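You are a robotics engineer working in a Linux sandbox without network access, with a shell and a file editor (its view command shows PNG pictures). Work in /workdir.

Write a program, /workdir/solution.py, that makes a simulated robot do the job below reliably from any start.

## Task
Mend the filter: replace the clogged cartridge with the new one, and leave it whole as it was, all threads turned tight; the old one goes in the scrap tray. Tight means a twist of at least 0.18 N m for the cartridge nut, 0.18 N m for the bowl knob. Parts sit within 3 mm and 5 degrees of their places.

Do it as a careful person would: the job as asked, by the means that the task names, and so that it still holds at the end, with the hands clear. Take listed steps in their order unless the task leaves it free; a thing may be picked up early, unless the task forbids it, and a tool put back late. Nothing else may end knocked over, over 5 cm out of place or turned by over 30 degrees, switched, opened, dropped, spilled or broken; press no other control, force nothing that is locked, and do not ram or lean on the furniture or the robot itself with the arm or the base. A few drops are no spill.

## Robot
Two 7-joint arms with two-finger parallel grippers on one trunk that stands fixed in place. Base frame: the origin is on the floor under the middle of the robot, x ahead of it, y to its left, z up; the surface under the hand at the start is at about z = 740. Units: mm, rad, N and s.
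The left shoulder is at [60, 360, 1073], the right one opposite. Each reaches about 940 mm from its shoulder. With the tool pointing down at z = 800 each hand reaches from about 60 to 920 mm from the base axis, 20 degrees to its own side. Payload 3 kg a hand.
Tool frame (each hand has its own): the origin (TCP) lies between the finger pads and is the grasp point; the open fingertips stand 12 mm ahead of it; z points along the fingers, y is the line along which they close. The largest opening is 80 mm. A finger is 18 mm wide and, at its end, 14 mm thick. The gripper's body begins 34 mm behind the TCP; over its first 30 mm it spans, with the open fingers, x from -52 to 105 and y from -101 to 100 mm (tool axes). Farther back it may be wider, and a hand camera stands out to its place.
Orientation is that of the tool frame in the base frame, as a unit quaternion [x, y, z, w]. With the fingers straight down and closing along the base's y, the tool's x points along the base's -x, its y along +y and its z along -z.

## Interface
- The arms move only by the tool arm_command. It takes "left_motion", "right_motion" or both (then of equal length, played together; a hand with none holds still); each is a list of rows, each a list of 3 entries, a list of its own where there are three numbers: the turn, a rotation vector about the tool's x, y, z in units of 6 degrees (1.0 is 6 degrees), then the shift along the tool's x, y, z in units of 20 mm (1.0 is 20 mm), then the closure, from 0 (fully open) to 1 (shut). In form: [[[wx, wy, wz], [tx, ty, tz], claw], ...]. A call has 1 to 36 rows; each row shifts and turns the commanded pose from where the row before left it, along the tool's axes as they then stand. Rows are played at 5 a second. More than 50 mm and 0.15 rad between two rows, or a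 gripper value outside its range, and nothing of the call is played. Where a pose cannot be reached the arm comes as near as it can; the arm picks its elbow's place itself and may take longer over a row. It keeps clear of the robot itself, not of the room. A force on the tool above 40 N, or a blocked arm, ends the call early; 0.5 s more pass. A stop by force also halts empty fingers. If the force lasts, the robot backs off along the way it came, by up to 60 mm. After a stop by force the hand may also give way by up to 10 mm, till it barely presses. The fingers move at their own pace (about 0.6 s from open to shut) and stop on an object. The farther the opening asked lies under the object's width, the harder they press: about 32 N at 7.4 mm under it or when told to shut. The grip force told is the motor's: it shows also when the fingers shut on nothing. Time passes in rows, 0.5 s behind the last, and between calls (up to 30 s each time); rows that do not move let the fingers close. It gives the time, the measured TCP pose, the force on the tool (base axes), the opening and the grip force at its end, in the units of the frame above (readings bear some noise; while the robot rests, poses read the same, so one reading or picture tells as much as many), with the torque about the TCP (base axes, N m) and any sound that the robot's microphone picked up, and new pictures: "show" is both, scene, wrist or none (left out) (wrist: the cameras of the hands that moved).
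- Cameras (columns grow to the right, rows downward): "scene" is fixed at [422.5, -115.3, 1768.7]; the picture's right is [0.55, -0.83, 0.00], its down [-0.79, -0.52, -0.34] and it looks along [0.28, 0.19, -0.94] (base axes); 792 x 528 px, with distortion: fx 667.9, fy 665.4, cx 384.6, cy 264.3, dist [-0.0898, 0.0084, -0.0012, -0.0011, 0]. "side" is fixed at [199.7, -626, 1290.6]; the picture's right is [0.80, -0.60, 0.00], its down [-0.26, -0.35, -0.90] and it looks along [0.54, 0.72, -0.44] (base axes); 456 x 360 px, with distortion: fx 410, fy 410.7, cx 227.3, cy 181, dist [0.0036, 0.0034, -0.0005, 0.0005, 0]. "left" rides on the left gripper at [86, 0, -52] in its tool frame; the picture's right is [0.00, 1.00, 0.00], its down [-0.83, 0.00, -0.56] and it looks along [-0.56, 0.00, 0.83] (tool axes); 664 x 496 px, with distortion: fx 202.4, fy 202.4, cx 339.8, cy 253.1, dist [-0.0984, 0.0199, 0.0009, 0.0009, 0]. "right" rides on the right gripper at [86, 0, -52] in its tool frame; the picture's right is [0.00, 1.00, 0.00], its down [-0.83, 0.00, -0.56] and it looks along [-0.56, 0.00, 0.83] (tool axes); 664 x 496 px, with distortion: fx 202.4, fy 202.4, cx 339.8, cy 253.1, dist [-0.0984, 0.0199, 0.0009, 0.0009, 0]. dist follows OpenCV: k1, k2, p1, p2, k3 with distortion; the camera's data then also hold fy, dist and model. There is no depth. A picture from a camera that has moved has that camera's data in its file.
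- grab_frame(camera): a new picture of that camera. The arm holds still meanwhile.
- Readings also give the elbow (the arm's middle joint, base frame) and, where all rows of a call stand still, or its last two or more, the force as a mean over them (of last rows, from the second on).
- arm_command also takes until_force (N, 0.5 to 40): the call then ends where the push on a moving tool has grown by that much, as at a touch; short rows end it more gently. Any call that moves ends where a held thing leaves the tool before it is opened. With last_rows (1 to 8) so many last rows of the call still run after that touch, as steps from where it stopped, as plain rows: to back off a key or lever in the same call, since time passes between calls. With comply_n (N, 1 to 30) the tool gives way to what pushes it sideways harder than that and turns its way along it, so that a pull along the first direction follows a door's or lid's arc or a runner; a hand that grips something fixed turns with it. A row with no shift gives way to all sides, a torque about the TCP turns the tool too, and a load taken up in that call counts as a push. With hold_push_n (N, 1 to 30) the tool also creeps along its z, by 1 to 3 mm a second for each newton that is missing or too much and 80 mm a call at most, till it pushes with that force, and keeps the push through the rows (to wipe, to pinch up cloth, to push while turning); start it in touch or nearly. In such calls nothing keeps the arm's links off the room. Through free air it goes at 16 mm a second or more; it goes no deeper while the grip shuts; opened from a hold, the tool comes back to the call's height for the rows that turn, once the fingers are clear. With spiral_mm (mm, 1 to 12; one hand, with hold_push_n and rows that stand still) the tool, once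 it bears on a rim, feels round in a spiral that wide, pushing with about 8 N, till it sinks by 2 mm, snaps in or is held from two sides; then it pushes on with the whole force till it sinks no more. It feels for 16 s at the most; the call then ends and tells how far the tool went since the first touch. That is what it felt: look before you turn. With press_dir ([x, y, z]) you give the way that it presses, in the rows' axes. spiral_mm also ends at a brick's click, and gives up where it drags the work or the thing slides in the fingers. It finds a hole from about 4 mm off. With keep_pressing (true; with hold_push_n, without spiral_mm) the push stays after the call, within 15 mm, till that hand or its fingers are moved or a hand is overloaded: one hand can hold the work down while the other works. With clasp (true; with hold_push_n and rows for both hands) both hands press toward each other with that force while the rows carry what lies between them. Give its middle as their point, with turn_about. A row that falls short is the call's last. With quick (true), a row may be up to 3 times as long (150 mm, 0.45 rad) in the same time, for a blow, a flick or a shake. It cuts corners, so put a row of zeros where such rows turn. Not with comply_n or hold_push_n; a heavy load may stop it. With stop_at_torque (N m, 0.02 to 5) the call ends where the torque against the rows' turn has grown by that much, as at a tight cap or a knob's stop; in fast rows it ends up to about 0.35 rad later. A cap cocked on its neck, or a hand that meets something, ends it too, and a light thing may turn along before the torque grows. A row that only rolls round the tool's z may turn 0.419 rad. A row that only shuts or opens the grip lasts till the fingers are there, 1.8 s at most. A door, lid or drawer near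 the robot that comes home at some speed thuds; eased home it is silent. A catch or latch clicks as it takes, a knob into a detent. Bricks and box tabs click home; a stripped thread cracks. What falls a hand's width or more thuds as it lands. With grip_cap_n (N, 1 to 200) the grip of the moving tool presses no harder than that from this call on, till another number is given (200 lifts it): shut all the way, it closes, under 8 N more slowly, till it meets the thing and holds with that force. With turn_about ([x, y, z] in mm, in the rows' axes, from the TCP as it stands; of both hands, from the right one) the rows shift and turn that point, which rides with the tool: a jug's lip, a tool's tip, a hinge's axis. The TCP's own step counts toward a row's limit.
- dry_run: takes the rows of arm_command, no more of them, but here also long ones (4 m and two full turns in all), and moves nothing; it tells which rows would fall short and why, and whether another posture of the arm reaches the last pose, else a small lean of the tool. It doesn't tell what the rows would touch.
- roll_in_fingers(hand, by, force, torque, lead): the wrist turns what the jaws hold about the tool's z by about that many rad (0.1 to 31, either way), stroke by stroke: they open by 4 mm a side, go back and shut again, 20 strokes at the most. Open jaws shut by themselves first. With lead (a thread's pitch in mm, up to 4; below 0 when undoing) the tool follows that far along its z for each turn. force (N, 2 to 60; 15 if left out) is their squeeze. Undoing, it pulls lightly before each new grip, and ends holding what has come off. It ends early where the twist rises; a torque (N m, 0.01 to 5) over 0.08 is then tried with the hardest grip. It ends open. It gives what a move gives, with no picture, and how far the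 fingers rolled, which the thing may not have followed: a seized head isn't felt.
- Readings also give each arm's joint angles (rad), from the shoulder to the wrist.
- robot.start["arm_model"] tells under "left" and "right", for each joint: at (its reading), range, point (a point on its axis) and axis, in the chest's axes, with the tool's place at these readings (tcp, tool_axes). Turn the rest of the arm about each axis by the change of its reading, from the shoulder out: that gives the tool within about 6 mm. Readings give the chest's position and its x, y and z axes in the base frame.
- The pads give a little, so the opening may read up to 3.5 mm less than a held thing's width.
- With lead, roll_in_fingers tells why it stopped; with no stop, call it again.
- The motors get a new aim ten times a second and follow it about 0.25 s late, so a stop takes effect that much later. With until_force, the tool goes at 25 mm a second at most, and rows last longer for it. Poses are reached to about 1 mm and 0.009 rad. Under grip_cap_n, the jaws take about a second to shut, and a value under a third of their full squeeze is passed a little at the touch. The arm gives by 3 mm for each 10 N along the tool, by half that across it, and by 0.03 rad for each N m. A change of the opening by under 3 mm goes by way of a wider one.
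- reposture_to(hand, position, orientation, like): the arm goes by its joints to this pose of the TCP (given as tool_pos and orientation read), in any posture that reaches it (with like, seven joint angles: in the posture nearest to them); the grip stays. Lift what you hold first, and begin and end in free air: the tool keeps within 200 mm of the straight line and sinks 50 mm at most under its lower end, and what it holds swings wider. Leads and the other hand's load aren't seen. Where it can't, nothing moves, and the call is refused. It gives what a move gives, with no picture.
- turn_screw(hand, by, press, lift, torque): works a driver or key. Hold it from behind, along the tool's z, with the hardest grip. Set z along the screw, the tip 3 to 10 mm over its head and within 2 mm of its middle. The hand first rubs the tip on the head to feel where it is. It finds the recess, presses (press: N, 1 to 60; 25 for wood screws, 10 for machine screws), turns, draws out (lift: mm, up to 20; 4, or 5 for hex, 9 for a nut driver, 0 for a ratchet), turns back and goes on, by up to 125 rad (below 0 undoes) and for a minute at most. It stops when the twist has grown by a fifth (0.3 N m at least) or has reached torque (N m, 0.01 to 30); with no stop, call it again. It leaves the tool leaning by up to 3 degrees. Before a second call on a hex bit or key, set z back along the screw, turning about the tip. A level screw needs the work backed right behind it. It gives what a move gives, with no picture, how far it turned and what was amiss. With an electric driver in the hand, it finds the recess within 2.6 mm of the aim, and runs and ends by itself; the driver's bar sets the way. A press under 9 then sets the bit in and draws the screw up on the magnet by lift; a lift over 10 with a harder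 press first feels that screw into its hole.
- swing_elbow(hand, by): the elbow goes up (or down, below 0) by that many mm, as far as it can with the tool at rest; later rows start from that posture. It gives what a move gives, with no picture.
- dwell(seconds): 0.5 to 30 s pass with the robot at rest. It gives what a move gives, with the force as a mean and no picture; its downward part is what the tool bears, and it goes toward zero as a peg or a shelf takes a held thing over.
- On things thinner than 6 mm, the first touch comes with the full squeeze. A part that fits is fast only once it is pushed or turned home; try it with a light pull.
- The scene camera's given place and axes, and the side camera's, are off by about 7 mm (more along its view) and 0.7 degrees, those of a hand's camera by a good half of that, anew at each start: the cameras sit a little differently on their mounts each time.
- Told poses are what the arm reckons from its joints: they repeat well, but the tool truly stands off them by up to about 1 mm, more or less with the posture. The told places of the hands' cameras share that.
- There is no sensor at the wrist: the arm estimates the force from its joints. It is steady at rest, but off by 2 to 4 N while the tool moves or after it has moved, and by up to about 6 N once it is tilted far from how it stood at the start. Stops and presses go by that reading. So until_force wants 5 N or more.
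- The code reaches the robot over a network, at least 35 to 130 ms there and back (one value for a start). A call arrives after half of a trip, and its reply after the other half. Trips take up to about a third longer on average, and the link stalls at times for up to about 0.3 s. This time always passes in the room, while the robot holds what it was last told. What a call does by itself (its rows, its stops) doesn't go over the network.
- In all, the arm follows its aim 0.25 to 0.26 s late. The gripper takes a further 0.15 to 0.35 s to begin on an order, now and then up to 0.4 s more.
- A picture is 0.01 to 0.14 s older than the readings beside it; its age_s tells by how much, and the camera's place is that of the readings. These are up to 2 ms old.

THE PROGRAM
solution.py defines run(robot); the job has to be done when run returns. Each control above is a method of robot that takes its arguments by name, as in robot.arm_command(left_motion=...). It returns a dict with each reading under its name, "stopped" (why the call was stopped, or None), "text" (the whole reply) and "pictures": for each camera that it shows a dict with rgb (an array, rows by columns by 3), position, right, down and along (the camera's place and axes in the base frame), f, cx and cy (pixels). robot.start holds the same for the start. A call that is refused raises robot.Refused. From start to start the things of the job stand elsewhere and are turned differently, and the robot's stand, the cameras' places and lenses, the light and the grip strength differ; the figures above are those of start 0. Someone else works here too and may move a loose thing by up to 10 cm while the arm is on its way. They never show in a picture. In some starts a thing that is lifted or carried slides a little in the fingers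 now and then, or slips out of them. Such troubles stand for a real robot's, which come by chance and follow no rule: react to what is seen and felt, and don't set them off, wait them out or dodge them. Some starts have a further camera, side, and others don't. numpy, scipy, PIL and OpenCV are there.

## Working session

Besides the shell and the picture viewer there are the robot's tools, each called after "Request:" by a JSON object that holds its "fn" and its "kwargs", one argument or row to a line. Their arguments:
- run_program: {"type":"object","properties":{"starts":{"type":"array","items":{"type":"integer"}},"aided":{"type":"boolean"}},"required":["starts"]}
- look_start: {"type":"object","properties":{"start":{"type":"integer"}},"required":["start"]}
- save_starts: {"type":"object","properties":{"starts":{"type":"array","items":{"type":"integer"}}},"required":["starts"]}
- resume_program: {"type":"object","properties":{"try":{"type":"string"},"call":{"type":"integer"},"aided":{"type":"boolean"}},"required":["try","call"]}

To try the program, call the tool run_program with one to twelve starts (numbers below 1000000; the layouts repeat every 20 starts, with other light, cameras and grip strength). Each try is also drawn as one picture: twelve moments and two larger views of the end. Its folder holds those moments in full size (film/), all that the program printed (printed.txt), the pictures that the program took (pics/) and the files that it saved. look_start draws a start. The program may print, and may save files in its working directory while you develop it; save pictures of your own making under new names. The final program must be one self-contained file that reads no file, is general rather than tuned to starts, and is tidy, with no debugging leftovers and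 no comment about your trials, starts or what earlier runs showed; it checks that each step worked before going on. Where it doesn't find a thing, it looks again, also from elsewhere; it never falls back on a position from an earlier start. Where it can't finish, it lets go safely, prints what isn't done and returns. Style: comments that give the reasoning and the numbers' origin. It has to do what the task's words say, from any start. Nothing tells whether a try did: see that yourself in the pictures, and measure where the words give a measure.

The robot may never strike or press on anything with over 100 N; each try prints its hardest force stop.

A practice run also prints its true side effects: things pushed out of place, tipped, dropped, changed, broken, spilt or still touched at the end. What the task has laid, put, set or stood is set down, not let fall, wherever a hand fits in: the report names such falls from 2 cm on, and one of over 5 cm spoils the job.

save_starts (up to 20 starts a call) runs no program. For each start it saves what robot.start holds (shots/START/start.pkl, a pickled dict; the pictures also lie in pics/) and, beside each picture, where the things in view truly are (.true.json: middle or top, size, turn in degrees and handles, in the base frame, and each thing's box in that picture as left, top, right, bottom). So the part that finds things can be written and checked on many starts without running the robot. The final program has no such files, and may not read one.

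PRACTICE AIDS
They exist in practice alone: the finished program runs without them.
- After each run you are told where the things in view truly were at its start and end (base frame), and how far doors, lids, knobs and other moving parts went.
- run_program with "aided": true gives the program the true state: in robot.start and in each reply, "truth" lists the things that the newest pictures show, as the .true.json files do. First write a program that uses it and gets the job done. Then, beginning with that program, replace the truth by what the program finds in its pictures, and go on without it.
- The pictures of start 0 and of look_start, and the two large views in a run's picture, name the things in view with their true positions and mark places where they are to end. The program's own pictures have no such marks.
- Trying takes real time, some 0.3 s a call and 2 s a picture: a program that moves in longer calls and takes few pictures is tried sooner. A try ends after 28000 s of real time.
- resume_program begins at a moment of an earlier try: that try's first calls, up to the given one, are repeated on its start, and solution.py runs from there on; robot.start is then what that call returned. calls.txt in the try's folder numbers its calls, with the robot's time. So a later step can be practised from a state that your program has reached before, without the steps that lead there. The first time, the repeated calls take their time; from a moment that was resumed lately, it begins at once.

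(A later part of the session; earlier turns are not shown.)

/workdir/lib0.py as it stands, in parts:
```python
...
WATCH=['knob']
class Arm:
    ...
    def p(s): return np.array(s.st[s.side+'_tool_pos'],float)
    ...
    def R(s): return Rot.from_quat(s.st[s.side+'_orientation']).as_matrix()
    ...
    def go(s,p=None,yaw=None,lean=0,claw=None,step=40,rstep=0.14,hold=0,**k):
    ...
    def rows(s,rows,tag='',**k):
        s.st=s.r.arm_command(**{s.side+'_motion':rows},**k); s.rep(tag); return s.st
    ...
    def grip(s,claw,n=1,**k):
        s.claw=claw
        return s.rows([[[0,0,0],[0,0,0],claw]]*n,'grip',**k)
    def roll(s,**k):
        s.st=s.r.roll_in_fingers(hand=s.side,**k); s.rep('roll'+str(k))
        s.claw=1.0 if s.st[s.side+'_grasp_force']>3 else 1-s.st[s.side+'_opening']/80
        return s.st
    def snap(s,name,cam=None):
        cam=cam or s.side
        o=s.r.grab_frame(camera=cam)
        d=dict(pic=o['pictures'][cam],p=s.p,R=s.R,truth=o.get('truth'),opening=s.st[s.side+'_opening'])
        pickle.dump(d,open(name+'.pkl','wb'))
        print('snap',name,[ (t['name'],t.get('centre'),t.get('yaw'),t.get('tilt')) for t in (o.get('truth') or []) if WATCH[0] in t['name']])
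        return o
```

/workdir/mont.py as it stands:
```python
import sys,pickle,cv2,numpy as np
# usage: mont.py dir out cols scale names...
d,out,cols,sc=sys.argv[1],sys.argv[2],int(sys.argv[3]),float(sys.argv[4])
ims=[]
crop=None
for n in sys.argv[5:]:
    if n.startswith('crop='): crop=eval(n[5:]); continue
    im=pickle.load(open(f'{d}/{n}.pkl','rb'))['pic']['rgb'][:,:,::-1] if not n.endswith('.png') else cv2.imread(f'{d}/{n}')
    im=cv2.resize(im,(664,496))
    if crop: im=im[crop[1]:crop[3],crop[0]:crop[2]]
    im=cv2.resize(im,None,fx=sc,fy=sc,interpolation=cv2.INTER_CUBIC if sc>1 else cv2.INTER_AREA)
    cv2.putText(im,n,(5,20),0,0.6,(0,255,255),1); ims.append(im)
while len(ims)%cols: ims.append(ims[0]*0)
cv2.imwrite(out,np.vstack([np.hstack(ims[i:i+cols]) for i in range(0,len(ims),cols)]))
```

```bash
cd /workdir; head -18 runs/006_start0/printed.txt | cut -c1-220; python3 mont.py runs/006_start0 v/a.png 4 0.75  a0 a1 a2 a3 a4 a5 a6 a7 a8 a9 a10 a11
```

```text
[504.7] go[700.0, 20.0, 950.0]: p [701.1, 19.5, 950.3] rpy [-0.002, -0.002, -3.14] F [0.5, 1.1, -1.7] M [-0.05, -0.01, -0.09] open 79.9 0.1 q7 -2.403 
[507.5] go[673.3, -21.7, 919.5]: p [672.4, -21.4, 919.1] rpy [0.001, 0.781, -2.149] F [1.6, 1.0, -0.2] M [0.14, 0.0, 0.07] open 79.9 0.0 q7 -3.176 
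[-0.412, 0.84, 0.848, 1.97, -0.888, -0.005, -3.176] [334.1, -412.2, 1243.1]
[510.1] go[560.0, 150.0, 950.0]: p [559.8, 150.2, 949.7] rpy [0.004, -0.498, -0.6] F [-2.5, -1.0, 2.0] M [0.07, -0.1, 0.15] open 79.9 0.0 q7 -0.785 
[512.0] go[580.0, 110.0, 890.0]: p [580.2, 109.1, 890.3] rpy [-0.005, -0.7, -0.601] F [-1.4, -0.1, 0.7] M [0.01, -0.01, 0.11] open 79.9 0.0 q7 -2.405 
[513.6] go[677.1, -15.7, 852.4]: p [677.9, -14.9, 852.2] rpy [-0.006, 0.787, -2.143] F [2.4, -1.1, 1.2] M [0.2, 0.06, 0.2] open 79.9 0.2 q7 -3.166 
snap a0 [('clogged cartridge', [700.0, 20.0, 796.0], -90.0, 0)]
[516.8] go[700.0, 20.0, 810.0]: p [699.8, 19.1, 810.0] rpy [0.001, 0.789, -2.135] F [0.7, -0.3, 0.1] M [0.08, -0.18, 0.06] open 79.9 0.0 q7 -3.176 
snap a1 [('clogged cartridge', [700.0, 20.0, 796.0], -90.0, 0)]
snap a2 [('clogged cartridge', [700.0, 20.0, 796.0], -90.0, 0)]
snap a3 [('clogged cartridge', [700.0, 20.0, 796.0], -90.0, 0)]
[519.2] grip: p [699.9, 18.9, 810.1] rpy [0.001, 0.789, -2.135] F [1.2, 0.2, -0.4] M [0.14, -0.19, 0.1] open 53.8 32.0 q7 -3.176 
snap a4 [('clogged cartridge', [700.0, 20.0, 796.0], -90.0, 0)]
[522.7] go[700.0, 20.0, 940.0]: p [699.7, 19.8, 940.2] rpy [0.011, 0.786, -2.137] F [1.3, 0.7, -1.2] M [0.17, -0.07, 0.0] open 53.8 31.5 q7 -3.208 
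snap a5 [('clogged cartridge', [700.0, 21.0, 926.0], -90.0, 0)]
snap a6 [('clogged cartridge', [700.0, 21.0, 926.0], -90.0, 0)]
[527.1] go[560.0, 250.0, 1000.0]: p [559.3, 249.9, 999.4] rpy [0.002, -0.004, 0.004] F [-1.0, -1.7, 0.7] M [0.08, -0.12, 0.11] open 79.9 0.1 q7 -0.229 
[530.2] go[705.0, -260.0, 930.0]: p [704.5, -257.9, 929.8] rpy [0.002, 0.782, -2.841] F [1.6, -0.5, -0.7] M [0.12, -0.03, 0.27] open 53.8 32.2 q7 -2.876 
```

View /workdir/v/a.png

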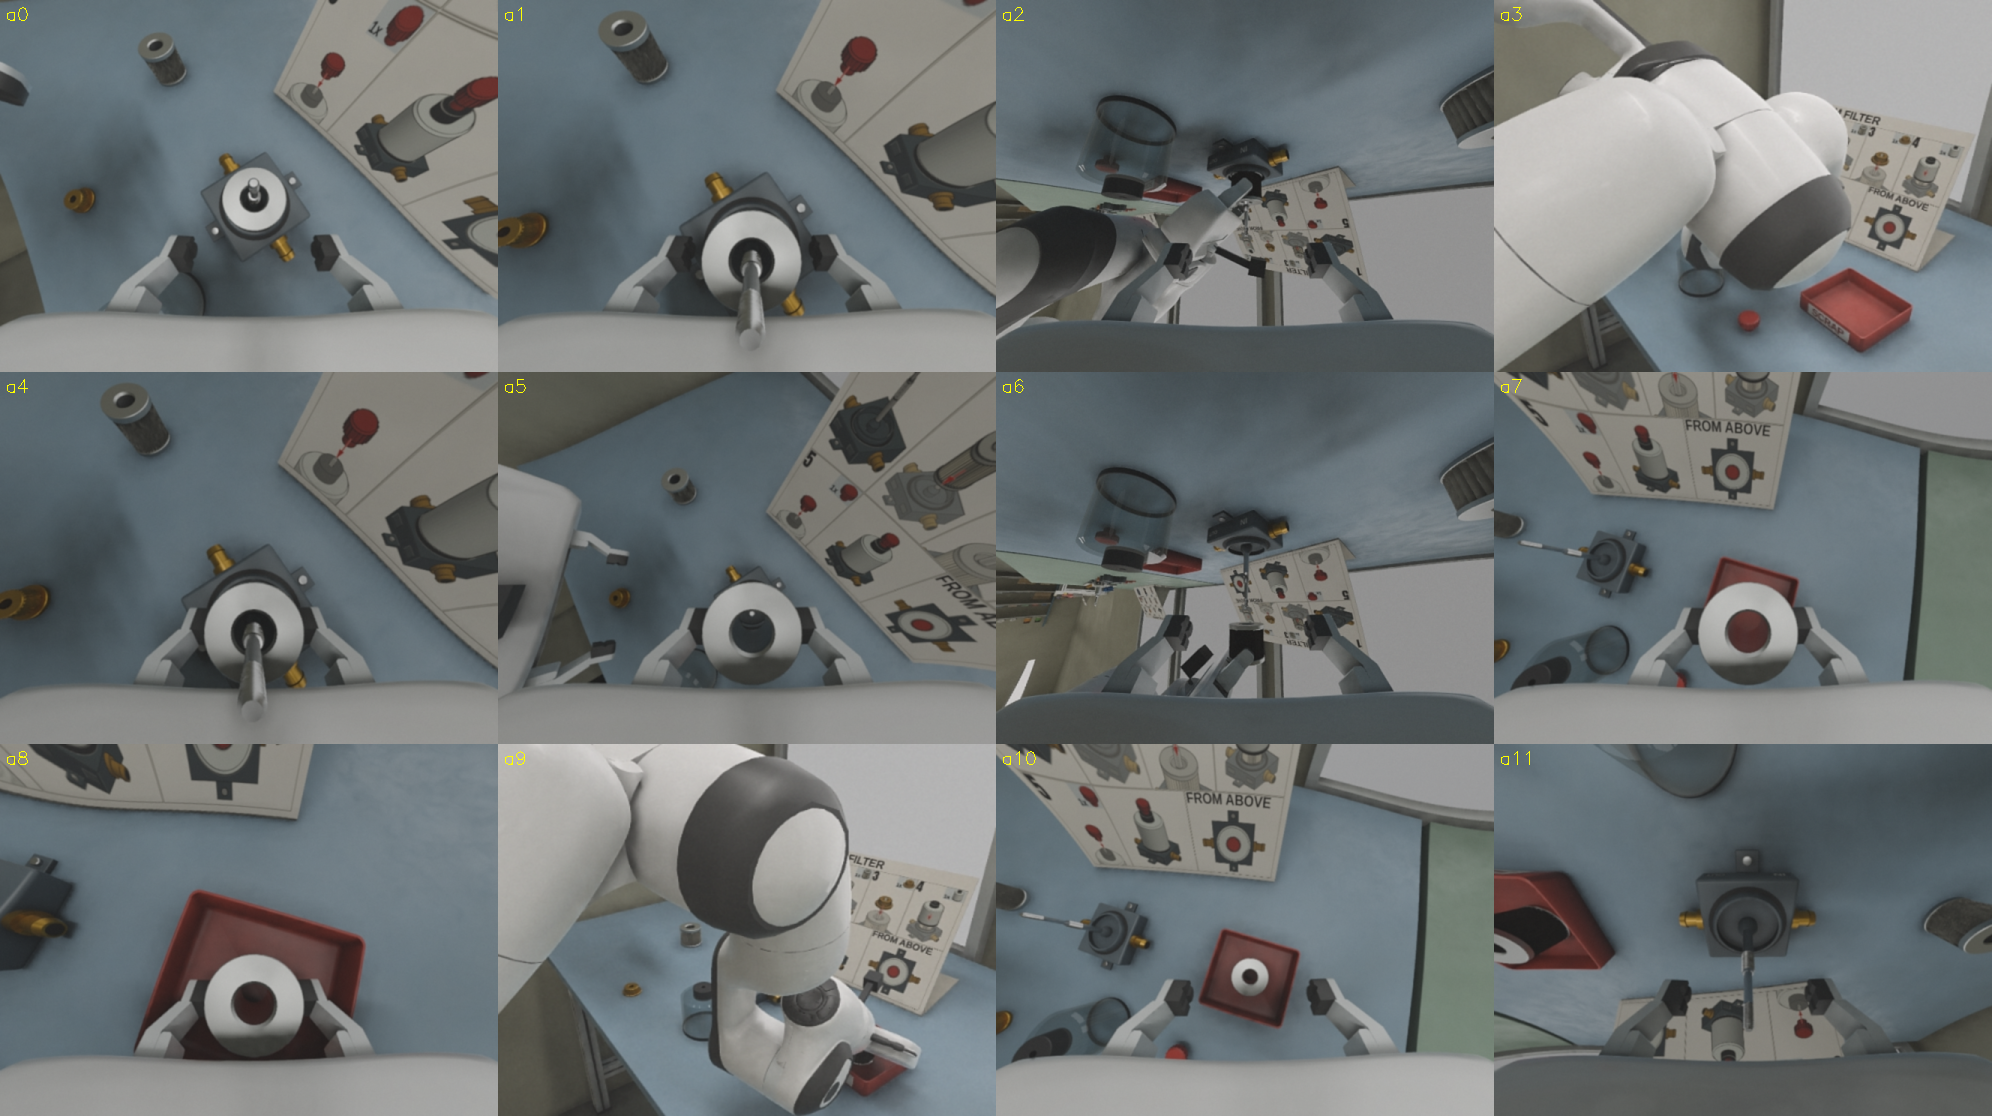

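```bash
cd /workdir; tail -1 runs/006_start0/calls.txt; python3 mont.py runs/006_start0 v/b.png 3 3 'crop=(240,170,440,400)' a2 a6 a11; cat > e2.py <<'E'
def run(robot):
    a=Arm(robot,'right'); l=Arm(robot,'left')
    X,Y=700,20
    WATCH[0]='new'
    T=math.radians(38); pi=math.pi
    l.go([680,300,950],-pi,0)
    l.go([702,300,850],-pi-0.1,T)
    print(l.st['left_joint angles'],l.st['left_elbow'])
    l.snap('a0')
    l.go([702,300,783],-pi-0.1,T,step=10,until_force=8)
    print(l.st['left_joint angles'],l.st['left_elbow'])
    l.grip(1)
    l.go([702,300,935],-pi-0.1,T)
    l.go([X,Y,935],-pi-0.7,T)
    l.snap('a1')
    l.go([X+1.5,Y,830],-pi-0.7,T,step=5,until_force=7)
    l.go([X+1.5,Y,805],-pi-0.7,T,step=2,until_force=7)
    print(l.st['left_joint angles'],l.st['left_elbow'])
    l.snap('a2')
    l.grip(0)
    l.snap('a3')
    l.go(l.p-60*l.R[:,2]+[0,0,30],-pi-0.7,T,step=10)
    l.go([550,400,1000],-pi,0)
    WATCH[0]='nut'
    a.go([480,170,950],0,claw=0.3)
    a.go([480,170,790],0)
    a.go([480,170,760.5],0,step=5)
    a.grip(1)
    a.go([480,170,920],0)
    a.go([X,Y,920],0)
    a.go([X,Y,905],0)
    a.snap('b0')
    a.go([X,Y,865],0,step=4,until_force=6)
    a.go([X,Y,840],0,step=1,until_force=6)
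    a.snap('b1')
    a.roll(by=3,force=25,lead=1)
    a.snap('b2')
    for i in range(5):
        a.roll(by=31,force=25,lead=1,torque=0.3)
        a.snap(f'c{i}')
        if a.st['stopped']: break
E
cat lib0.py e2.py > solution.py
```

```text
132 552.9 s arm_command
```

View /workdir/v/b.png

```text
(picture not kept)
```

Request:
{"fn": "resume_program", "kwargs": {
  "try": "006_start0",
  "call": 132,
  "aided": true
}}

```text
start 0: the program ran to its end; ended at 785 s after 34 calls; force stops 0; side effects: none; picture: runs/007_start0/film.png
truly, at the start (base frame, mm): new cartridge middle [702.0, 300.0, 766.0], turned 88.0 degrees; filter bowl middle [700.0, 20.0, 818.0], turned -90.0 degrees; cartridge nut middle [700.0, 20.0, 830.0], turned -90.0 degrees; bowl knob middle [700.0, 20.0, 879.0], turned -90.0 degrees; clogged cartridge middle [700.0, 20.0, 796.0], turned -90.0 degrees; scrap tray top [705.0, -260.0, 744.0], turned -90.0 degrees; scrap tray middle [705.0, -260.0, 757.0], turned -90.0 degrees; filter leaflet middle [957.0, -31.0, 873.0], turned -80.0 degrees
truly, at the end (base frame, mm): new cartridge middle [701.0, 21.0, 796.0], turned 54.0 degrees; filter bowl middle [541.0, -29.0, 788.0], turned -90.0 degrees; cartridge nut middle [700.0, 20.0, 830.0], turned -108.0 degrees; bowl knob middle [540.0, -180.0, 753.0], turned 87.0 degrees; clogged cartridge middle [707.0, -259.0, 770.0], turned -130.0 degrees; scrap tray top [705.0, -260.0, 744.0], turned -90.0 degrees; filter leaflet middle [957.0, -31.0, 873.0], turned -80.0 degrees; scrap tray middle [705.0, -260.0, 757.0], turned -90.0 degrees
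9.9] rpy [0.0, 0.0, 0.0] F [0.5, 0.4, -1.0] M [0.1, 0.09, -0.09] open 55.7 0.1 q7 0.342 
[591.9] go[480.0, 170.0, 760.5]: p [479.6, 170.2, 760.4] rpy [0.0, 0.0, 0.0] F [-0.2, -0.2, -0.5] M [0.12, 0.05, -0.08] open 55.7 0.2 q7 0.337 
[593.7] grip: p [479.8, 169.7, 760.5] rpy [-0.006, 0.004, -0.0] F [-0.5, 0.1, -0.9] M [0.05, -0.01, -0.1] open 28.4 31.9 q7 0.34 
[595.1] go[480.0, 170.0, 920.0]: p [480.1, 168.3, 920.2] rpy [0.006, 0.004, -0.002] F [0.0, -0.4, -1.9] M [0.2, -0.06, -0.01] open 28.4 31.9 q7 0.38 
[597.2] go[700.0, 20.0, 920.0]: p [700.4, 21.5, 920.9] rpy [0.002, -0.006, 0.002] F [0.6, 0.6, -0.5] M [0.04, 0.11, -0.14] open 28.4 32.1 q7 0.129 
[598.0] go[700.0, 20.0, 905.0]: p [699.6, 19.9, 904.3] rpy [-0.004, 0.002, 0.002] F [-0.6, -0.6, -1.1] M [0.15, 0.0, -0.11] open 28.4 32.3 q7 0.129 
snap b0 [('cartridge nut', [700.0, 20.0, 892.0], -92.0, 0)]
[600.8] go[700.0, 20.0, 865.0]: p [700.4, 19.5, 865.6] rpy [-0.004, 0.002, 0.002] F [-0.2, 1.8, -2.0] M [0.03, -0.09, -0.04] open 28.4 32.1 q7 0.117 
[605.7] go[700.0, 20.0, 840.0]: p [699.8, 20.1, 848.5] rpy [0.004, 0.002, 0.002] F [0.5, 0.8, 1.0] M [0.02, 0.04, -0.11] open 28.4 31.8 q7 0.112 STOP
      > stopped in row 21 (right hand): the force on the tool changed by as much as was asked
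snap b1 [('cartridge nut', [700.0, 20.0, 836.0], -92.0, 0)]
[622.6] roll{'by': 3, 'force': 25, 'lead': 1}: p [700.1, 19.9, 848.5] rpy [0.007, 0.008, -0.909] F [1.1, 0.5, -0.7] M [0.1, 0.24, -0.06] open 44.5 0.0 q7 1.103 
      > fingers rolled: 3.002 | strokes: 3
snap b2 [('cartridge nut', [700.0, 20.0, 835.0], 95.0, 0)]
[685.7] roll{'by': 31, 'force': 25, 'lead': 1, 'torque': 0.3}: p [699.5, 20.4, 846.2] rpy [0.013, 0.007, -1.624] F [1.0, 1.4, -0.5] M [-0.09, 0.03, -0.25] open 44.2 0.2 q7 2.005 
      > fingers rolled: 16.406 | strokes: 6
snap c0 [('cartridge nut', [700.0, 20.0, 833.0], -127.0, 0)]
[748.7] roll{'by': 31, 'force': 25, 'lead': 1, 'torque': 0.3}: p [700.0, 20.5, 845.1] rpy [0.014, 0.002, -1.463] F [0.9, 1.5, -1.3] M [0.12, 0.0, -0.05] open 44.2 0.0 q7 1.89 
      > fingers rolled: 15.533 | strokes: 6
snap c1 [('cartridge nut', [700.0, 20.0, 830.0], 60.0, 0)]
[784.7] roll{'by': 31, 'force': 25, 'lead': 1, 'torque': 0.3}: p [700.3, 19.8, 845.0] rpy [-0.001, 0.009, 2.024] F [0.8, 1.4, 0.7] M [-0.13, 0.15, -0.11] open 43.5 0.0 q7 -1.309 STOP
      > fingers rolled: 3.752 | strokes: 4 | stopped: the twist at the wrist rose to the torque asked for
snap c2 [('cartridge nut', [700.0, 20.0, 830.0], -108.0, 0)]
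```

```bash
cd /workdir; head -22 runs/007_start0/printed.txt | cut -c1-220
```

```text
[557.5] go[680.0, 300.0, 950.0]: p [680.1, 300.4, 949.8] rpy [0.0, -0.002, 3.136] F [-0.6, -1.9, 1.3] M [0.14, 0.01, -0.01] open 79.9 0.1 q7 -3.286 
[559.9] go[702.0, 300.0, 850.0]: p [702.1, 299.7, 850.0] rpy [0.003, 0.665, 3.052] F [-1.9, -0.8, 2.2] M [0.06, -0.15, 0.12] open 79.9 0.1 q7 -3.653 
[-0.077, 0.597, 0.274, 2.189, 0.489, -0.337, -3.653] [304.1, 356.1, 1289.8]
snap a0 [('new cartridge', [702.0, 300.0, 766.0], 88.0, 0)]
[564.2] go[702.0, 300.0, 783.0]: p [702.4, 300.6, 784.1] rpy [0.002, 0.663, 3.043] F [-3.0, 0.1, 1.6] M [0.08, -0.22, 0.02] open 79.9 0.0 q7 -3.417 
[-0.033, 0.764, 0.175, 2.138, 0.216, -0.429, -3.417] [337.9, 355.0, 1245.1]
[565.9] grip: p [702.3, 300.6, 783.9] rpy [0.002, 0.663, 3.043] F [-2.1, 0.3, 1.0] M [0.08, -0.2, -0.01] open 54.5 32.1 q7 -3.417 
[567.4] go[702.0, 300.0, 935.0]: p [701.6, 299.5, 934.5] rpy [-0.006, 0.66, 3.038] F [-2.1, 0.0, 1.0] M [0.0, -0.15, -0.03] open 54.5 31.9 q7 -3.218 
[569.6] go[700.0, 20.0, 935.0]: p [699.4, 19.1, 935.0] rpy [0.0, 0.665, 2.435] F [-0.5, 0.4, -0.2] M [0.04, 0.01, 0.02] open 54.5 31.9 q7 -3.288 
snap a1 [('new cartridge', [699.0, 20.0, 917.0], 53.0, 0)]
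[574.8] go[701.5, 20.0, 830.0]: p [701.6, 20.4, 830.2] rpy [0.003, 0.664, 2.447] F [-1.0, -0.8, 0.4] M [0.14, -0.02, 0.22] open 54.5 32.8 q7 -3.245 
[577.6] go[701.5, 20.0, 805.0]: p [700.8, 20.2, 814.1] rpy [0.003, 0.662, 2.448] F [-4.1, -2.1, 1.7] M [0.22, 0.1, 0.27] open 54.5 32.0 q7 -3.238 STOP
      > stopped in row 11 (left hand): the force on the tool changed by as much as was asked
[0.199, 0.838, 0.257, 1.861, -0.278, -0.169, -3.238] [337.9, 282.9, 1224.8]
snap a2 [('new cartridge', [701.0, 21.0, 796.0], 54.0, 0)]
[579.0] grip: p [701.7, 20.8, 814.0] rpy [-0.007, 0.666, 2.442] F [-2.5, -1.6, 0.1] M [0.14, -0.13, 0.27] open 79.9 0.1 q7 -3.238 
snap a3 [('new cartridge', [701.0, 21.0, 796.0], 54.0, 0)]
[581.5] go[673.1, 44.4, 891.2]: p [672.5, 44.5, 891.0] rpy [0.004, 0.666, 2.441] F [-0.9, -0.2, 0.4] M [0.02, -0.09, 0.01] open 79.9 0.0 q7 -3.201 
[584.2] go[550.0, 400.0, 1000.0]: p [550.8, 399.4, 1001.9] rpy [-0.0, 0.004, 3.138] F [-1.1, -0.8, -1.2] M [0.08, -0.31, 0.03] open 79.9 0.0 q7 -3.252 
[588.4] go[480.0, 170.0, 950.0]: p [479.6, 169.8, 950.5] rpy [0.002, -0.004, -0.0] F [0.6, -0.1, 0.0] M [0.2, -0.01, -0.11] open 55.7 0.0 q7 0.398 
[590.0] go[480.0, 170.0, 790.0]: p [479.2, 170.3, 789.9] rpy [0.0, 0.0, 0.0] F [0.5, 0.4, -1.0] M [0.1, 0.09, -0.09] open 55.7 0.1 q7 0.342 
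[591.9] go[480.0, 170.0, 760.5]: p [479.6, 170.2, 760.4] rpy [0.0, 0.0, 0.0] F [-0.2, -0.2, -0.5] M [0.12, 0.05, -0.08] open 55.7 0.2 q7 0.337 
```

```bash
cd /workdir; tail -2 runs/007_start0/calls.txt; cat > e2.py <<'E'
def run(robot):
    a=Arm(robot,'right'); l=Arm(robot,'left')
    X,Y=700,20
    WATCH[0]='nut'
    a.go([X,Y,844.3],1.0)
    a.grip(1,3)
    for i in range(8):
        a.rows([[[0,0,0.08/math.radians(6)],[0,0,0],1]]+[[[0,0,0],[0,0,0],1]]*3,'tw')
        if i%2: a.snap('x')
    a.grip(0.3,3)
    a.go([X,Y,930],0)
    WATCH[0]='filter bowl'
    a.go([541,-29,930],0)
    a.go([541,-29,832],0,step=15)
    a.grip(1)
    a.go([541,-29,990],0)
    a.go([X,Y,990],0)
    for dx in (4,2.5,1.5,0):
        a.go([X+dx,Y,905],0,step=10)
        a.go([X+dx,Y,857],0,step=3,until_force=7)
        a.snap('x')
    a.grip(0.3)
    a.snap('a0')
    a.go([X,Y,930],0)
    WATCH[0]='knob'
    a.go([540,-180,930],0)
    a.go([540,-180,790],0)
    a.go([540,-180,760],0,step=8)
    a.grip(1)
    a.go([540,-180,920],0)
    a.go([X,Y,920],0)
    for dx in (4,3,2,1,0):
        a.go([X+dx,Y,903],0,step=10)
        a.go([X+dx,Y,885],0,step=1,until_force=6)
        a.snap('x')
E
cat lib0.py e2.py > solution.py
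```

```text
165 784.7 s roll_in_fingers
166 784.9 s grab_frame
```

Request:
{"fn": "resume_program", "kwargs": {
  "try": "007_start0",
  "call": 165,
  "aided": true
}}

```text
start 0: the program ran to its end; ended at 862 s after 57 calls; force stops 0; side effects: vf knob is still touched; picture: runs/008_start0/film.png
truly, at the start (base frame, mm): new cartridge middle [702.0, 300.0, 766.0], turned 88.0 degrees; filter bowl middle [700.0, 20.0, 818.0], turned -90.0 degrees; cartridge nut middle [700.0, 20.0, 830.0], turned -90.0 degrees; bowl knob middle [700.0, 20.0, 879.0], turned -90.0 degrees; clogged cartridge middle [700.0, 20.0, 796.0], turned -90.0 degrees; scrap tray top [705.0, -260.0, 744.0], turned -90.0 degrees; scrap tray middle [705.0, -260.0, 757.0], turned -90.0 degrees; filter leaflet middle [957.0, -31.0, 873.0], turned -80.0 degrees
truly, at the end (base frame, mm): new cartridge middle [701.0, 21.0, 796.0], turned 54.0 degrees; filter bowl middle [700.0, 20.0, 818.0], turned -90.0 degrees; cartridge nut middle [700.0, 20.0, 830.0], turned -114.0 degrees; bowl knob middle [700.0, 20.0, 885.0], turned 87.0 degrees; clogged cartridge middle [707.0, -259.0, 770.0], turned -130.0 degrees; scrap tray top [705.0, -260.0, 744.0], turned -90.0 degrees; filter leaflet middle [957.0, -31.0, 873.0], turned -80.0 degrees; scrap tray middle [705.0, -260.0, 757.0], turned -90.0 degrees
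, -179.3, 919.1] rpy [-0.004, -0.002, 0.006] F [0.3, -0.1, -1.2] M [0.11, 0.03, -0.06] open 32.8 31.8 q7 0.363 
[842.5] go[700.0, 20.0, 920.0]: p [700.9, 20.1, 921.8] rpy [0.0, -0.008, -0.008] F [-2.1, -0.8, -1.4] M [0.09, -0.22, -0.09] open 32.8 31.8 q7 0.569 
[843.6] go[704.0, 20.0, 903.0]: p [704.1, 19.1, 902.7] rpy [0.004, 0.006, 0.002] F [-0.6, -0.7, 0.8] M [0.14, -0.08, -0.12] open 32.8 31.6 q7 0.552 
[846.3] go[704.0, 20.0, 885.0]: p [704.3, 19.3, 897.5] rpy [0.004, 0.006, 0.002] F [0.0, -0.9, 0.7] M [0.3, -0.04, -0.19] open 32.8 31.9 q7 0.552 STOP
      > stopped in row 10 (right hand): the force on the tool changed by as much as was asked
snap x [('bowl knob', [704.0, 19.0, 890.0], 87.0, 0)]
[847.3] go[703.0, 20.0, 903.0]: p [702.6, 19.9, 902.8] rpy [-0.004, 0.002, 0.002] F [-0.4, -0.3, -1.1] M [0.21, -0.08, -0.17] open 32.8 31.8 q7 0.559 
[849.8] go[703.0, 20.0, 885.0]: p [702.2, 20.2, 896.8] rpy [-0.0, -0.006, 0.002] F [-0.2, -0.3, 1.2] M [0.15, 0.09, -0.1] open 32.8 31.9 q7 0.559 STOP
      > stopped in row 10 (right hand): the force on the tool changed by as much as was asked
snap x [('bowl knob', [702.0, 20.0, 889.0], 87.0, 1)]
[850.9] go[702.0, 20.0, 903.0]: p [702.1, 20.2, 902.7] rpy [-0.004, 0.002, -0.006] F [-0.7, 0.1, 0.2] M [0.14, -0.2, -0.2] open 32.8 32.0 q7 0.567 
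[853.6] go[702.0, 20.0, 885.0]: p [702.1, 20.0, 896.8] rpy [-0.004, 0.002, 0.002] F [-0.4, -0.3, 1.5] M [0.07, 0.03, -0.07] open 32.8 32.1 q7 0.559 STOP
      > stopped in row 10 (right hand): the force on the tool changed by as much as was asked
snap x [('bowl knob', [702.0, 20.0, 889.0], 87.0, 0)]
[854.6] go[701.0, 20.0, 903.0]: p [701.1, 19.5, 902.7] rpy [-0.0, -0.006, 0.002] F [0.6, 1.3, 1.4] M [0.0, 0.01, -0.12] open 32.8 32.0 q7 0.559 
[857.8] go[701.0, 20.0, 885.0]: p [700.1, 20.0, 892.6] rpy [0.004, -0.002, -0.004] F [0.0, 0.2, 1.9] M [0.15, -0.05, -0.04] open 32.8 31.9 q7 0.564 STOP
      > stopped in row 13 (right hand): the force on the tool changed by as much as was asked
snap x [('bowl knob', [700.0, 20.0, 885.0], 87.0, 0)]
[859.0] go[700.0, 20.0, 903.0]: p [702.3, 19.4, 902.9] rpy [0.004, 0.0, -0.004] F [-1.4, 0.7, -0.5] M [-0.01, -0.27, -0.13] open 32.8 31.6 q7 0.56 
[862.1] go[700.0, 20.0, 885.0]: p [700.2, 20.1, 893.0] rpy [0.002, 0.004, 0.004] F [0.5, 0.3, 1.5] M [0.1, 0.19, -0.09] open 32.8 32.2 q7 0.557 STOP
      > stopped in row 13 (right hand): the force on the tool changed by as much as was asked
snap x [('bowl knob', [700.0, 20.0, 885.0], 87.0, 0)]
```

```bash
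cd /workdir; head -38 runs/008_start0/printed.txt | cut -c1-220
```

```text
[787.0] go[700.0, 20.0, 844.3]: p [701.0, 18.9, 844.6] rpy [-0.001, -0.002, 0.997] F [0.5, 0.9, -1.3] M [0.0, 0.0, 0.0] open 43.5 0.1 q7 -0.367 
[788.6] grip: p [700.1, 19.9, 844.4] rpy [-0.001, -0.002, 0.999] F [-1.9, 1.8, -0.4] M [-0.04, -0.06, -0.02] open 27.4 31.8 q7 -0.368 
[790.0] tw: p [700.0, 19.8, 844.4] rpy [-0.001, -0.002, 0.934] F [-1.3, 0.7, -1.0] M [-0.02, -0.15, 0.21] open 27.4 32.2 q7 -0.309 
[791.5] tw: p [700.1, 20.0, 844.4] rpy [0.002, -0.001, 0.856] F [2.0, 1.8, -0.6] M [-0.1, 0.09, 0.12] open 27.4 32.1 q7 -0.237 
snap x [('cartridge nut', [700.0, 20.0, 830.0], -113.0, 0)]
[793.1] tw: p [700.0, 19.9, 844.4] rpy [-0.001, -0.002, 0.771] F [0.0, 0.0, -0.6] M [0.24, -0.08, 0.05] open 27.9 32.3 q7 -0.159 
[794.5] tw: p [700.0, 19.9, 844.4] rpy [0.001, -0.003, 0.692] F [-0.2, -0.1, -1.0] M [0.33, 0.03, 0.01] open 28.1 31.7 q7 -0.086 
snap x [('cartridge nut', [700.0, 20.0, 830.0], -114.0, 0)]
[796.1] tw: p [699.9, 19.9, 844.4] rpy [0.001, -0.003, 0.607] F [0.2, -0.4, 0.0] M [0.3, 0.08, -0.04] open 28.1 32.3 q7 -0.009 
[797.6] tw: p [699.9, 20.0, 844.4] rpy [0.001, -0.002, 0.526] F [0.6, -0.4, 0.5] M [0.11, -0.04, 0.0] open 28.0 32.5 q7 0.066 
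snap x [('cartridge nut', [700.0, 20.0, 830.0], -114.0, 0)]
[799.2] tw: p [699.9, 20.0, 844.3] rpy [0.004, -0.001, 0.44] F [-0.7, 1.7, 0.1] M [0.01, -0.14, -0.16] open 27.7 31.7 q7 0.143 
[800.6] tw: p [699.9, 20.0, 844.3] rpy [0.004, -0.003, 0.372] F [-0.5, 3.9, -0.4] M [0.03, 0.03, 0.1] open 27.4 32.0 q7 0.206 
snap x [('cartridge nut', [700.0, 20.0, 830.0], -114.0, 0)]
[802.4] grip: p [700.2, 19.2, 844.5] rpy [0.004, -0.003, 0.364] F [0.3, 1.9, -0.1] M [-0.02, 0.0, -0.07] open 56.6 0.0 q7 0.213 
[803.6] go[700.0, 20.0, 930.0]: p [700.2, 20.7, 929.4] rpy [-0.004, -0.002, -0.002] F [0.6, 1.4, -0.9] M [0.01, 0.22, -0.11] open 56.6 0.1 q7 0.553 
[805.5] go[541.0, -29.0, 930.0]: p [540.6, -29.3, 931.0] rpy [0.004, 0.002, 0.0] F [1.3, 0.4, 0.1] M [0.09, 0.0, -0.25] open 56.6 0.1 q7 0.614 
[807.5] go[541.0, -29.0, 832.0]: p [541.7, -29.2, 832.4] rpy [-0.006, 0.0, 0.0] F [0.1, 0.8, 2.1] M [0.04, -0.02, 0.02] open 56.6 0.6 q7 0.635 
[809.3] grip: p [541.8, -29.4, 832.4] rpy [0.002, -0.002, -0.002] F [-0.7, 1.0, 3.1] M [-0.16, -0.12, -0.11] open 37.7 31.3 q7 0.63 
[810.9] go[541.0, -29.0, 990.0]: p [541.2, -28.3, 989.8] rpy [-0.002, 0.004, -0.0] F [1.7, 0.4, -1.2] M [0.05, 0.05, -0.18] open 37.7 32.1 q7 0.614 
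[812.5] go[700.0, 20.0, 990.0]: p [700.5, 20.5, 989.6] rpy [-0.002, 0.004, -0.0] F [-0.7, 1.4, -0.4] M [-0.11, -0.11, -0.04] open 37.7 31.7 q7 0.552 
[814.9] go[704.0, 20.0, 905.0]: p [704.3, 20.6, 905.7] rpy [-0.006, -0.008, 0.0] F [1.2, -0.7, -0.1] M [0.2, 0.08, -0.07] open 37.7 31.6 q7 0.557 
[817.1] go[704.0, 20.0, 857.0]: p [703.4, 20.7, 891.0] rpy [0.002, -0.002, -0.0] F [0.0, 0.9, 0.4] M [0.01, 0.0, -0.14] open 37.7 32.1 q7 0.552 STOP
      > stopped in row 8 (right hand): the force on the tool changed by as much as was asked
snap x [('filter bowl', [703.0, 21.0, 846.0], -90.0, 0)]
[818.3] go[702.5, 20.0, 905.0]: p [703.3, 19.5, 905.5] rpy [0.002, -0.004, -0.0] F [-0.2, -0.7, -1.7] M [0.15, 0.13, -0.03] open 37.7 32.1 q7 0.552 
[820.5] go[702.5, 20.0, 857.0]: p [701.7, 20.2, 888.0] rpy [0.002, -0.002, -0.0] F [-2.2, 0.4, -1.8] M [-0.07, -0.08, -0.12] open 37.7 32.3 q7 0.553 STOP
      > stopped in row 8 (right hand): the force on the tool changed by as much as was asked
snap x [('filter bowl', [701.0, 20.0, 844.0], -90.0, 0)]
[821.7] go[701.5, 20.0, 905.0]: p [703.1, 19.3, 906.2] rpy [-0.002, 0.004, -0.0] F [0.5, 0.1, -2.5] M [-0.04, 0.01, -0.13] open 37.7 32.6 q7 0.552 
[824.1] go[701.5, 20.0, 857.0]: p [701.5, 20.3, 888.2] rpy [-0.002, 0.004, -0.0] F [0.9, 0.0, -1.5] M [0.21, 0.03, -0.04] open 37.7 31.9 q7 0.553 STOP
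      > stopped in row 8 (right hand): the force on the tool changed by as much as was asked
snap x [('filter bowl', [701.0, 20.0, 844.0], -90.0, 0)]
[825.5] go[700.0, 20.0, 905.0]: p [700.0, 19.5, 905.7] rpy [0.002, -0.004, 0.002] F [1.5, 0.3, -2.7] M [0.16, 0.11, -0.08] open 37.7 32.3 q7 0.553 
[829.6] go[700.0, 20.0, 857.0]: p [700.7, 19.5, 862.7] rpy [-0.0, -0.002, 0.002] F [0.3, 0.5, 0.7] M [0.17, -0.06, 0.02] open 37.7 32.1 q7 0.555 STOP
      > stopped in row 17 (right hand): the force on the tool changed by as much as was asked
snap x [('filter bowl', [700.0, 20.0, 818.0], -90.0, 0)]
[831.0] grip: p [700.6, 19.5, 862.7] rpy [-0.0, -0.002, 0.002] F [0.5, 0.2, 0.8] M [0.19, 0.0, 0.06] open 55.7 0.1 q7 0.555 
```

```bash
cd /workdir; tail -2 runs/008_start0/calls.txt; cat > e2.py <<'E'
def run(robot):
    a=Arm(robot,'right'); l=Arm(robot,'left')
    X,Y=700,20
    WATCH[0]='knob'
    Z=[[0,0,0],[0,0,0],1]
    for dx,dy in ((3,0),(-1.5,2),(0,0)):
        a.go(a.p+[0,0,10],0,step=10)
        a.go([X+dx,Y+dy,903],0,step=10)
        a.go([X+dx,Y+dy,885],0,step=1,until_force=6)
        a.rows([Z]*2,'spiral',hold_push_n=8,spiral_mm=5)
        a.snap('x')
    a.grip(0.4,3)
    a.snap('x')
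    a.go([X,Y,892],0)
    a.roll(by=3,force=25,lead=1)
    a.snap('x')
    # own strokes
    for i in range(9):
        a.go([X,Y,a.p[2]],3.4,claw=0.4)
        a.grip(1)
        a.rows([[[0,0,0.3/math.radians(6)],[0,0,0.3/6.283/20],1]]*15,'stroke',stop_at_torque=0.2)
        st=a.st['stopped']
        a.snap('x')
        a.grip(0.4)
        if st: break
    for tq in (0.1,0.15,0.2,0.25,0.3,0.35,0.4,0.5,0.6,0.7,0.85,1.0,1.3):
        a.go([X,Y,885],1.0,claw=0.4)
        a.grip(1)
        a.rows([[[0,0,0.02/math.radians(6)],[0,0,0],1]]*30,f'tq{tq}',stop_at_torque=tq)
        a.snap('x')
        a.grip(0.4)
E
cat lib0.py e2.py > solution.py
```

```text
221 862.1 s arm_command
222 862.3 s grab_frame
```

Request:
{"fn": "resume_program", "kwargs": {
  "try": "008_start0",
  "call": 221,
  "aided": true
}}

```text
start 0: the program ran to its end; ended at 1141 s after 125 calls; force stops 0; side effects: none; picture: runs/009_start0/film.png
truly, at the start (base frame, mm): new cartridge middle [702.0, 300.0, 766.0], turned 88.0 degrees; filter bowl middle [700.0, 20.0, 818.0], turned -90.0 degrees; cartridge nut middle [700.0, 20.0, 830.0], turned -90.0 degrees; bowl knob middle [700.0, 20.0, 879.0], turned -90.0 degrees; clogged cartridge middle [700.0, 20.0, 796.0], turned -90.0 degrees; scrap tray top [705.0, -260.0, 744.0], turned -90.0 degrees; scrap tray middle [705.0, -260.0, 757.0], turned -90.0 degrees; filter leaflet middle [957.0, -31.0, 873.0], turned -80.0 degrees
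truly, at the end (base frame, mm): new cartridge middle [701.0, 21.0, 796.0], turned 54.0 degrees; filter bowl middle [701.0, 20.0, 818.0], turned -94.0 degrees; cartridge nut middle [700.0, 20.0, 830.0], turned -114.0 degrees; bowl knob middle [700.0, 20.0, 879.0], turned 31.0 degrees; clogged cartridge middle [707.0, -259.0, 770.0], turned -130.0 degrees; scrap tray top [705.0, -260.0, 744.0], turned -90.0 degrees; filter leaflet middle [957.0, -31.0, 873.0], turned -80.0 degrees; scrap tray middle [705.0, -260.0, 757.0], turned -90.0 degrees
.5] grip: p [700.4, 20.1, 885.3] rpy [0.0, 0.0, 0.883] F [-0.1, 0.2, 0.0] M [0.03, -0.04, -0.06] open 47.7 0.1 q7 -0.255 
[1090.3] go[700.0, 20.0, 885.0]: p [700.5, 20.0, 885.3] rpy [-0.003, -0.001, 0.999] F [-0.6, -0.7, 0.0] M [0.2, 0.02, -0.06] open 47.7 0.1 q7 -0.363 
[1092.1] grip: p [700.3, 20.0, 885.2] rpy [0.0, 0.0, 1.001] F [1.0, 1.6, -0.7] M [0.15, 0.23, -0.42] open 32.9 31.9 q7 -0.363 
[1101.9] tq0.7: p [700.3, 19.9, 885.2] rpy [-0.0, -0.002, 0.415] F [-0.1, 0.3, 0.1] M [-0.09, -0.01, 0.53] open 32.9 31.8 q7 0.176 
snap x [('bowl knob', [700.0, 20.0, 879.0], 37.0, 0)]
[1103.3] grip: p [700.3, 20.0, 885.3] rpy [-0.0, -0.002, 0.403] F [0.0, 0.4, 0.4] M [-0.08, 0.05, -0.13] open 47.9 0.0 q7 0.188 
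[1105.0] go[700.0, 20.0, 885.0]: p [699.7, 20.1, 884.2] rpy [-0.004, -0.003, 0.999] F [-0.2, 0.7, 0.7] M [-0.04, -0.05, -0.21] open 47.9 0.0 q7 -0.361 
[1106.7] grip: p [699.9, 19.8, 884.3] rpy [-0.004, -0.003, 0.999] F [1.0, 1.8, 0.0] M [-0.29, -0.25, -0.44] open 33.0 31.7 q7 -0.361 
[1114.2] tq0.85: p [699.8, 19.9, 884.3] rpy [0.0, 0.002, 0.415] F [0.6, -0.7, 0.1] M [0.18, 0.05, 0.5] open 33.0 32.0 q7 0.176 
snap x [('bowl knob', [700.0, 20.0, 879.0], 35.0, 0)]
[1115.5] grip: p [699.8, 20.0, 884.3] rpy [0.0, 0.002, 0.392] F [0.0, -0.5, 0.8] M [0.12, 0.02, -0.12] open 48.0 0.0 q7 0.197 
[1117.3] go[700.0, 20.0, 885.0]: p [699.9, 19.7, 884.7] rpy [-0.003, 0.004, 1.002] F [-0.2, -0.5, 0.0] M [0.24, -0.04, -0.17] open 48.0 0.0 q7 -0.363 
[1119.1] grip: p [700.1, 19.9, 885.0] rpy [-0.004, 0.002, 0.999] F [0.2, -0.6, 0.3] M [0.24, 0.19, -0.35] open 32.9 32.0 q7 -0.361 
[1127.7] tq1.0: p [700.0, 19.9, 885.2] rpy [0.001, 0.004, 0.417] F [0.0, 0.9, 0.2] M [-0.08, 0.01, 0.37] open 32.8 31.4 q7 0.175 
snap x [('bowl knob', [700.0, 20.0, 879.0], 33.0, 0)]
[1129.1] grip: p [699.9, 20.0, 885.2] rpy [0.001, 0.004, 0.397] F [-0.4, 1.2, -0.3] M [0.0, -0.07, 0.0] open 47.7 0.1 q7 0.194 
[1130.7] go[700.0, 20.0, 885.0]: p [699.9, 20.1, 884.5] rpy [-0.004, -0.003, 1.003] F [0.4, 0.5, 0.3] M [0.07, 0.02, -0.14] open 47.7 0.0 q7 -0.367 
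[1132.3] grip: p [700.1, 19.9, 885.0] rpy [-0.002, -0.004, 0.999] F [-0.1, 0.2, 1.2] M [-0.08, 0.26, -0.09] open 32.9 31.9 q7 -0.367 
[1139.3] tq1.3: p [700.1, 20.0, 885.2] rpy [0.0, -0.008, 0.411] F [1.8, 1.2, 0.1] M [0.01, 0.17, 0.36] open 32.8 32.3 q7 0.18 
snap x [('bowl knob', [700.0, 20.0, 879.0], 31.0, 0)]
[1140.6] grip: p [700.1, 20.1, 885.3] rpy [0.001, -0.006, 0.399] F [-0.2, 1.4, -0.1] M [-0.02, -0.03, -0.1] open 47.7 0.0 q7 0.192
```

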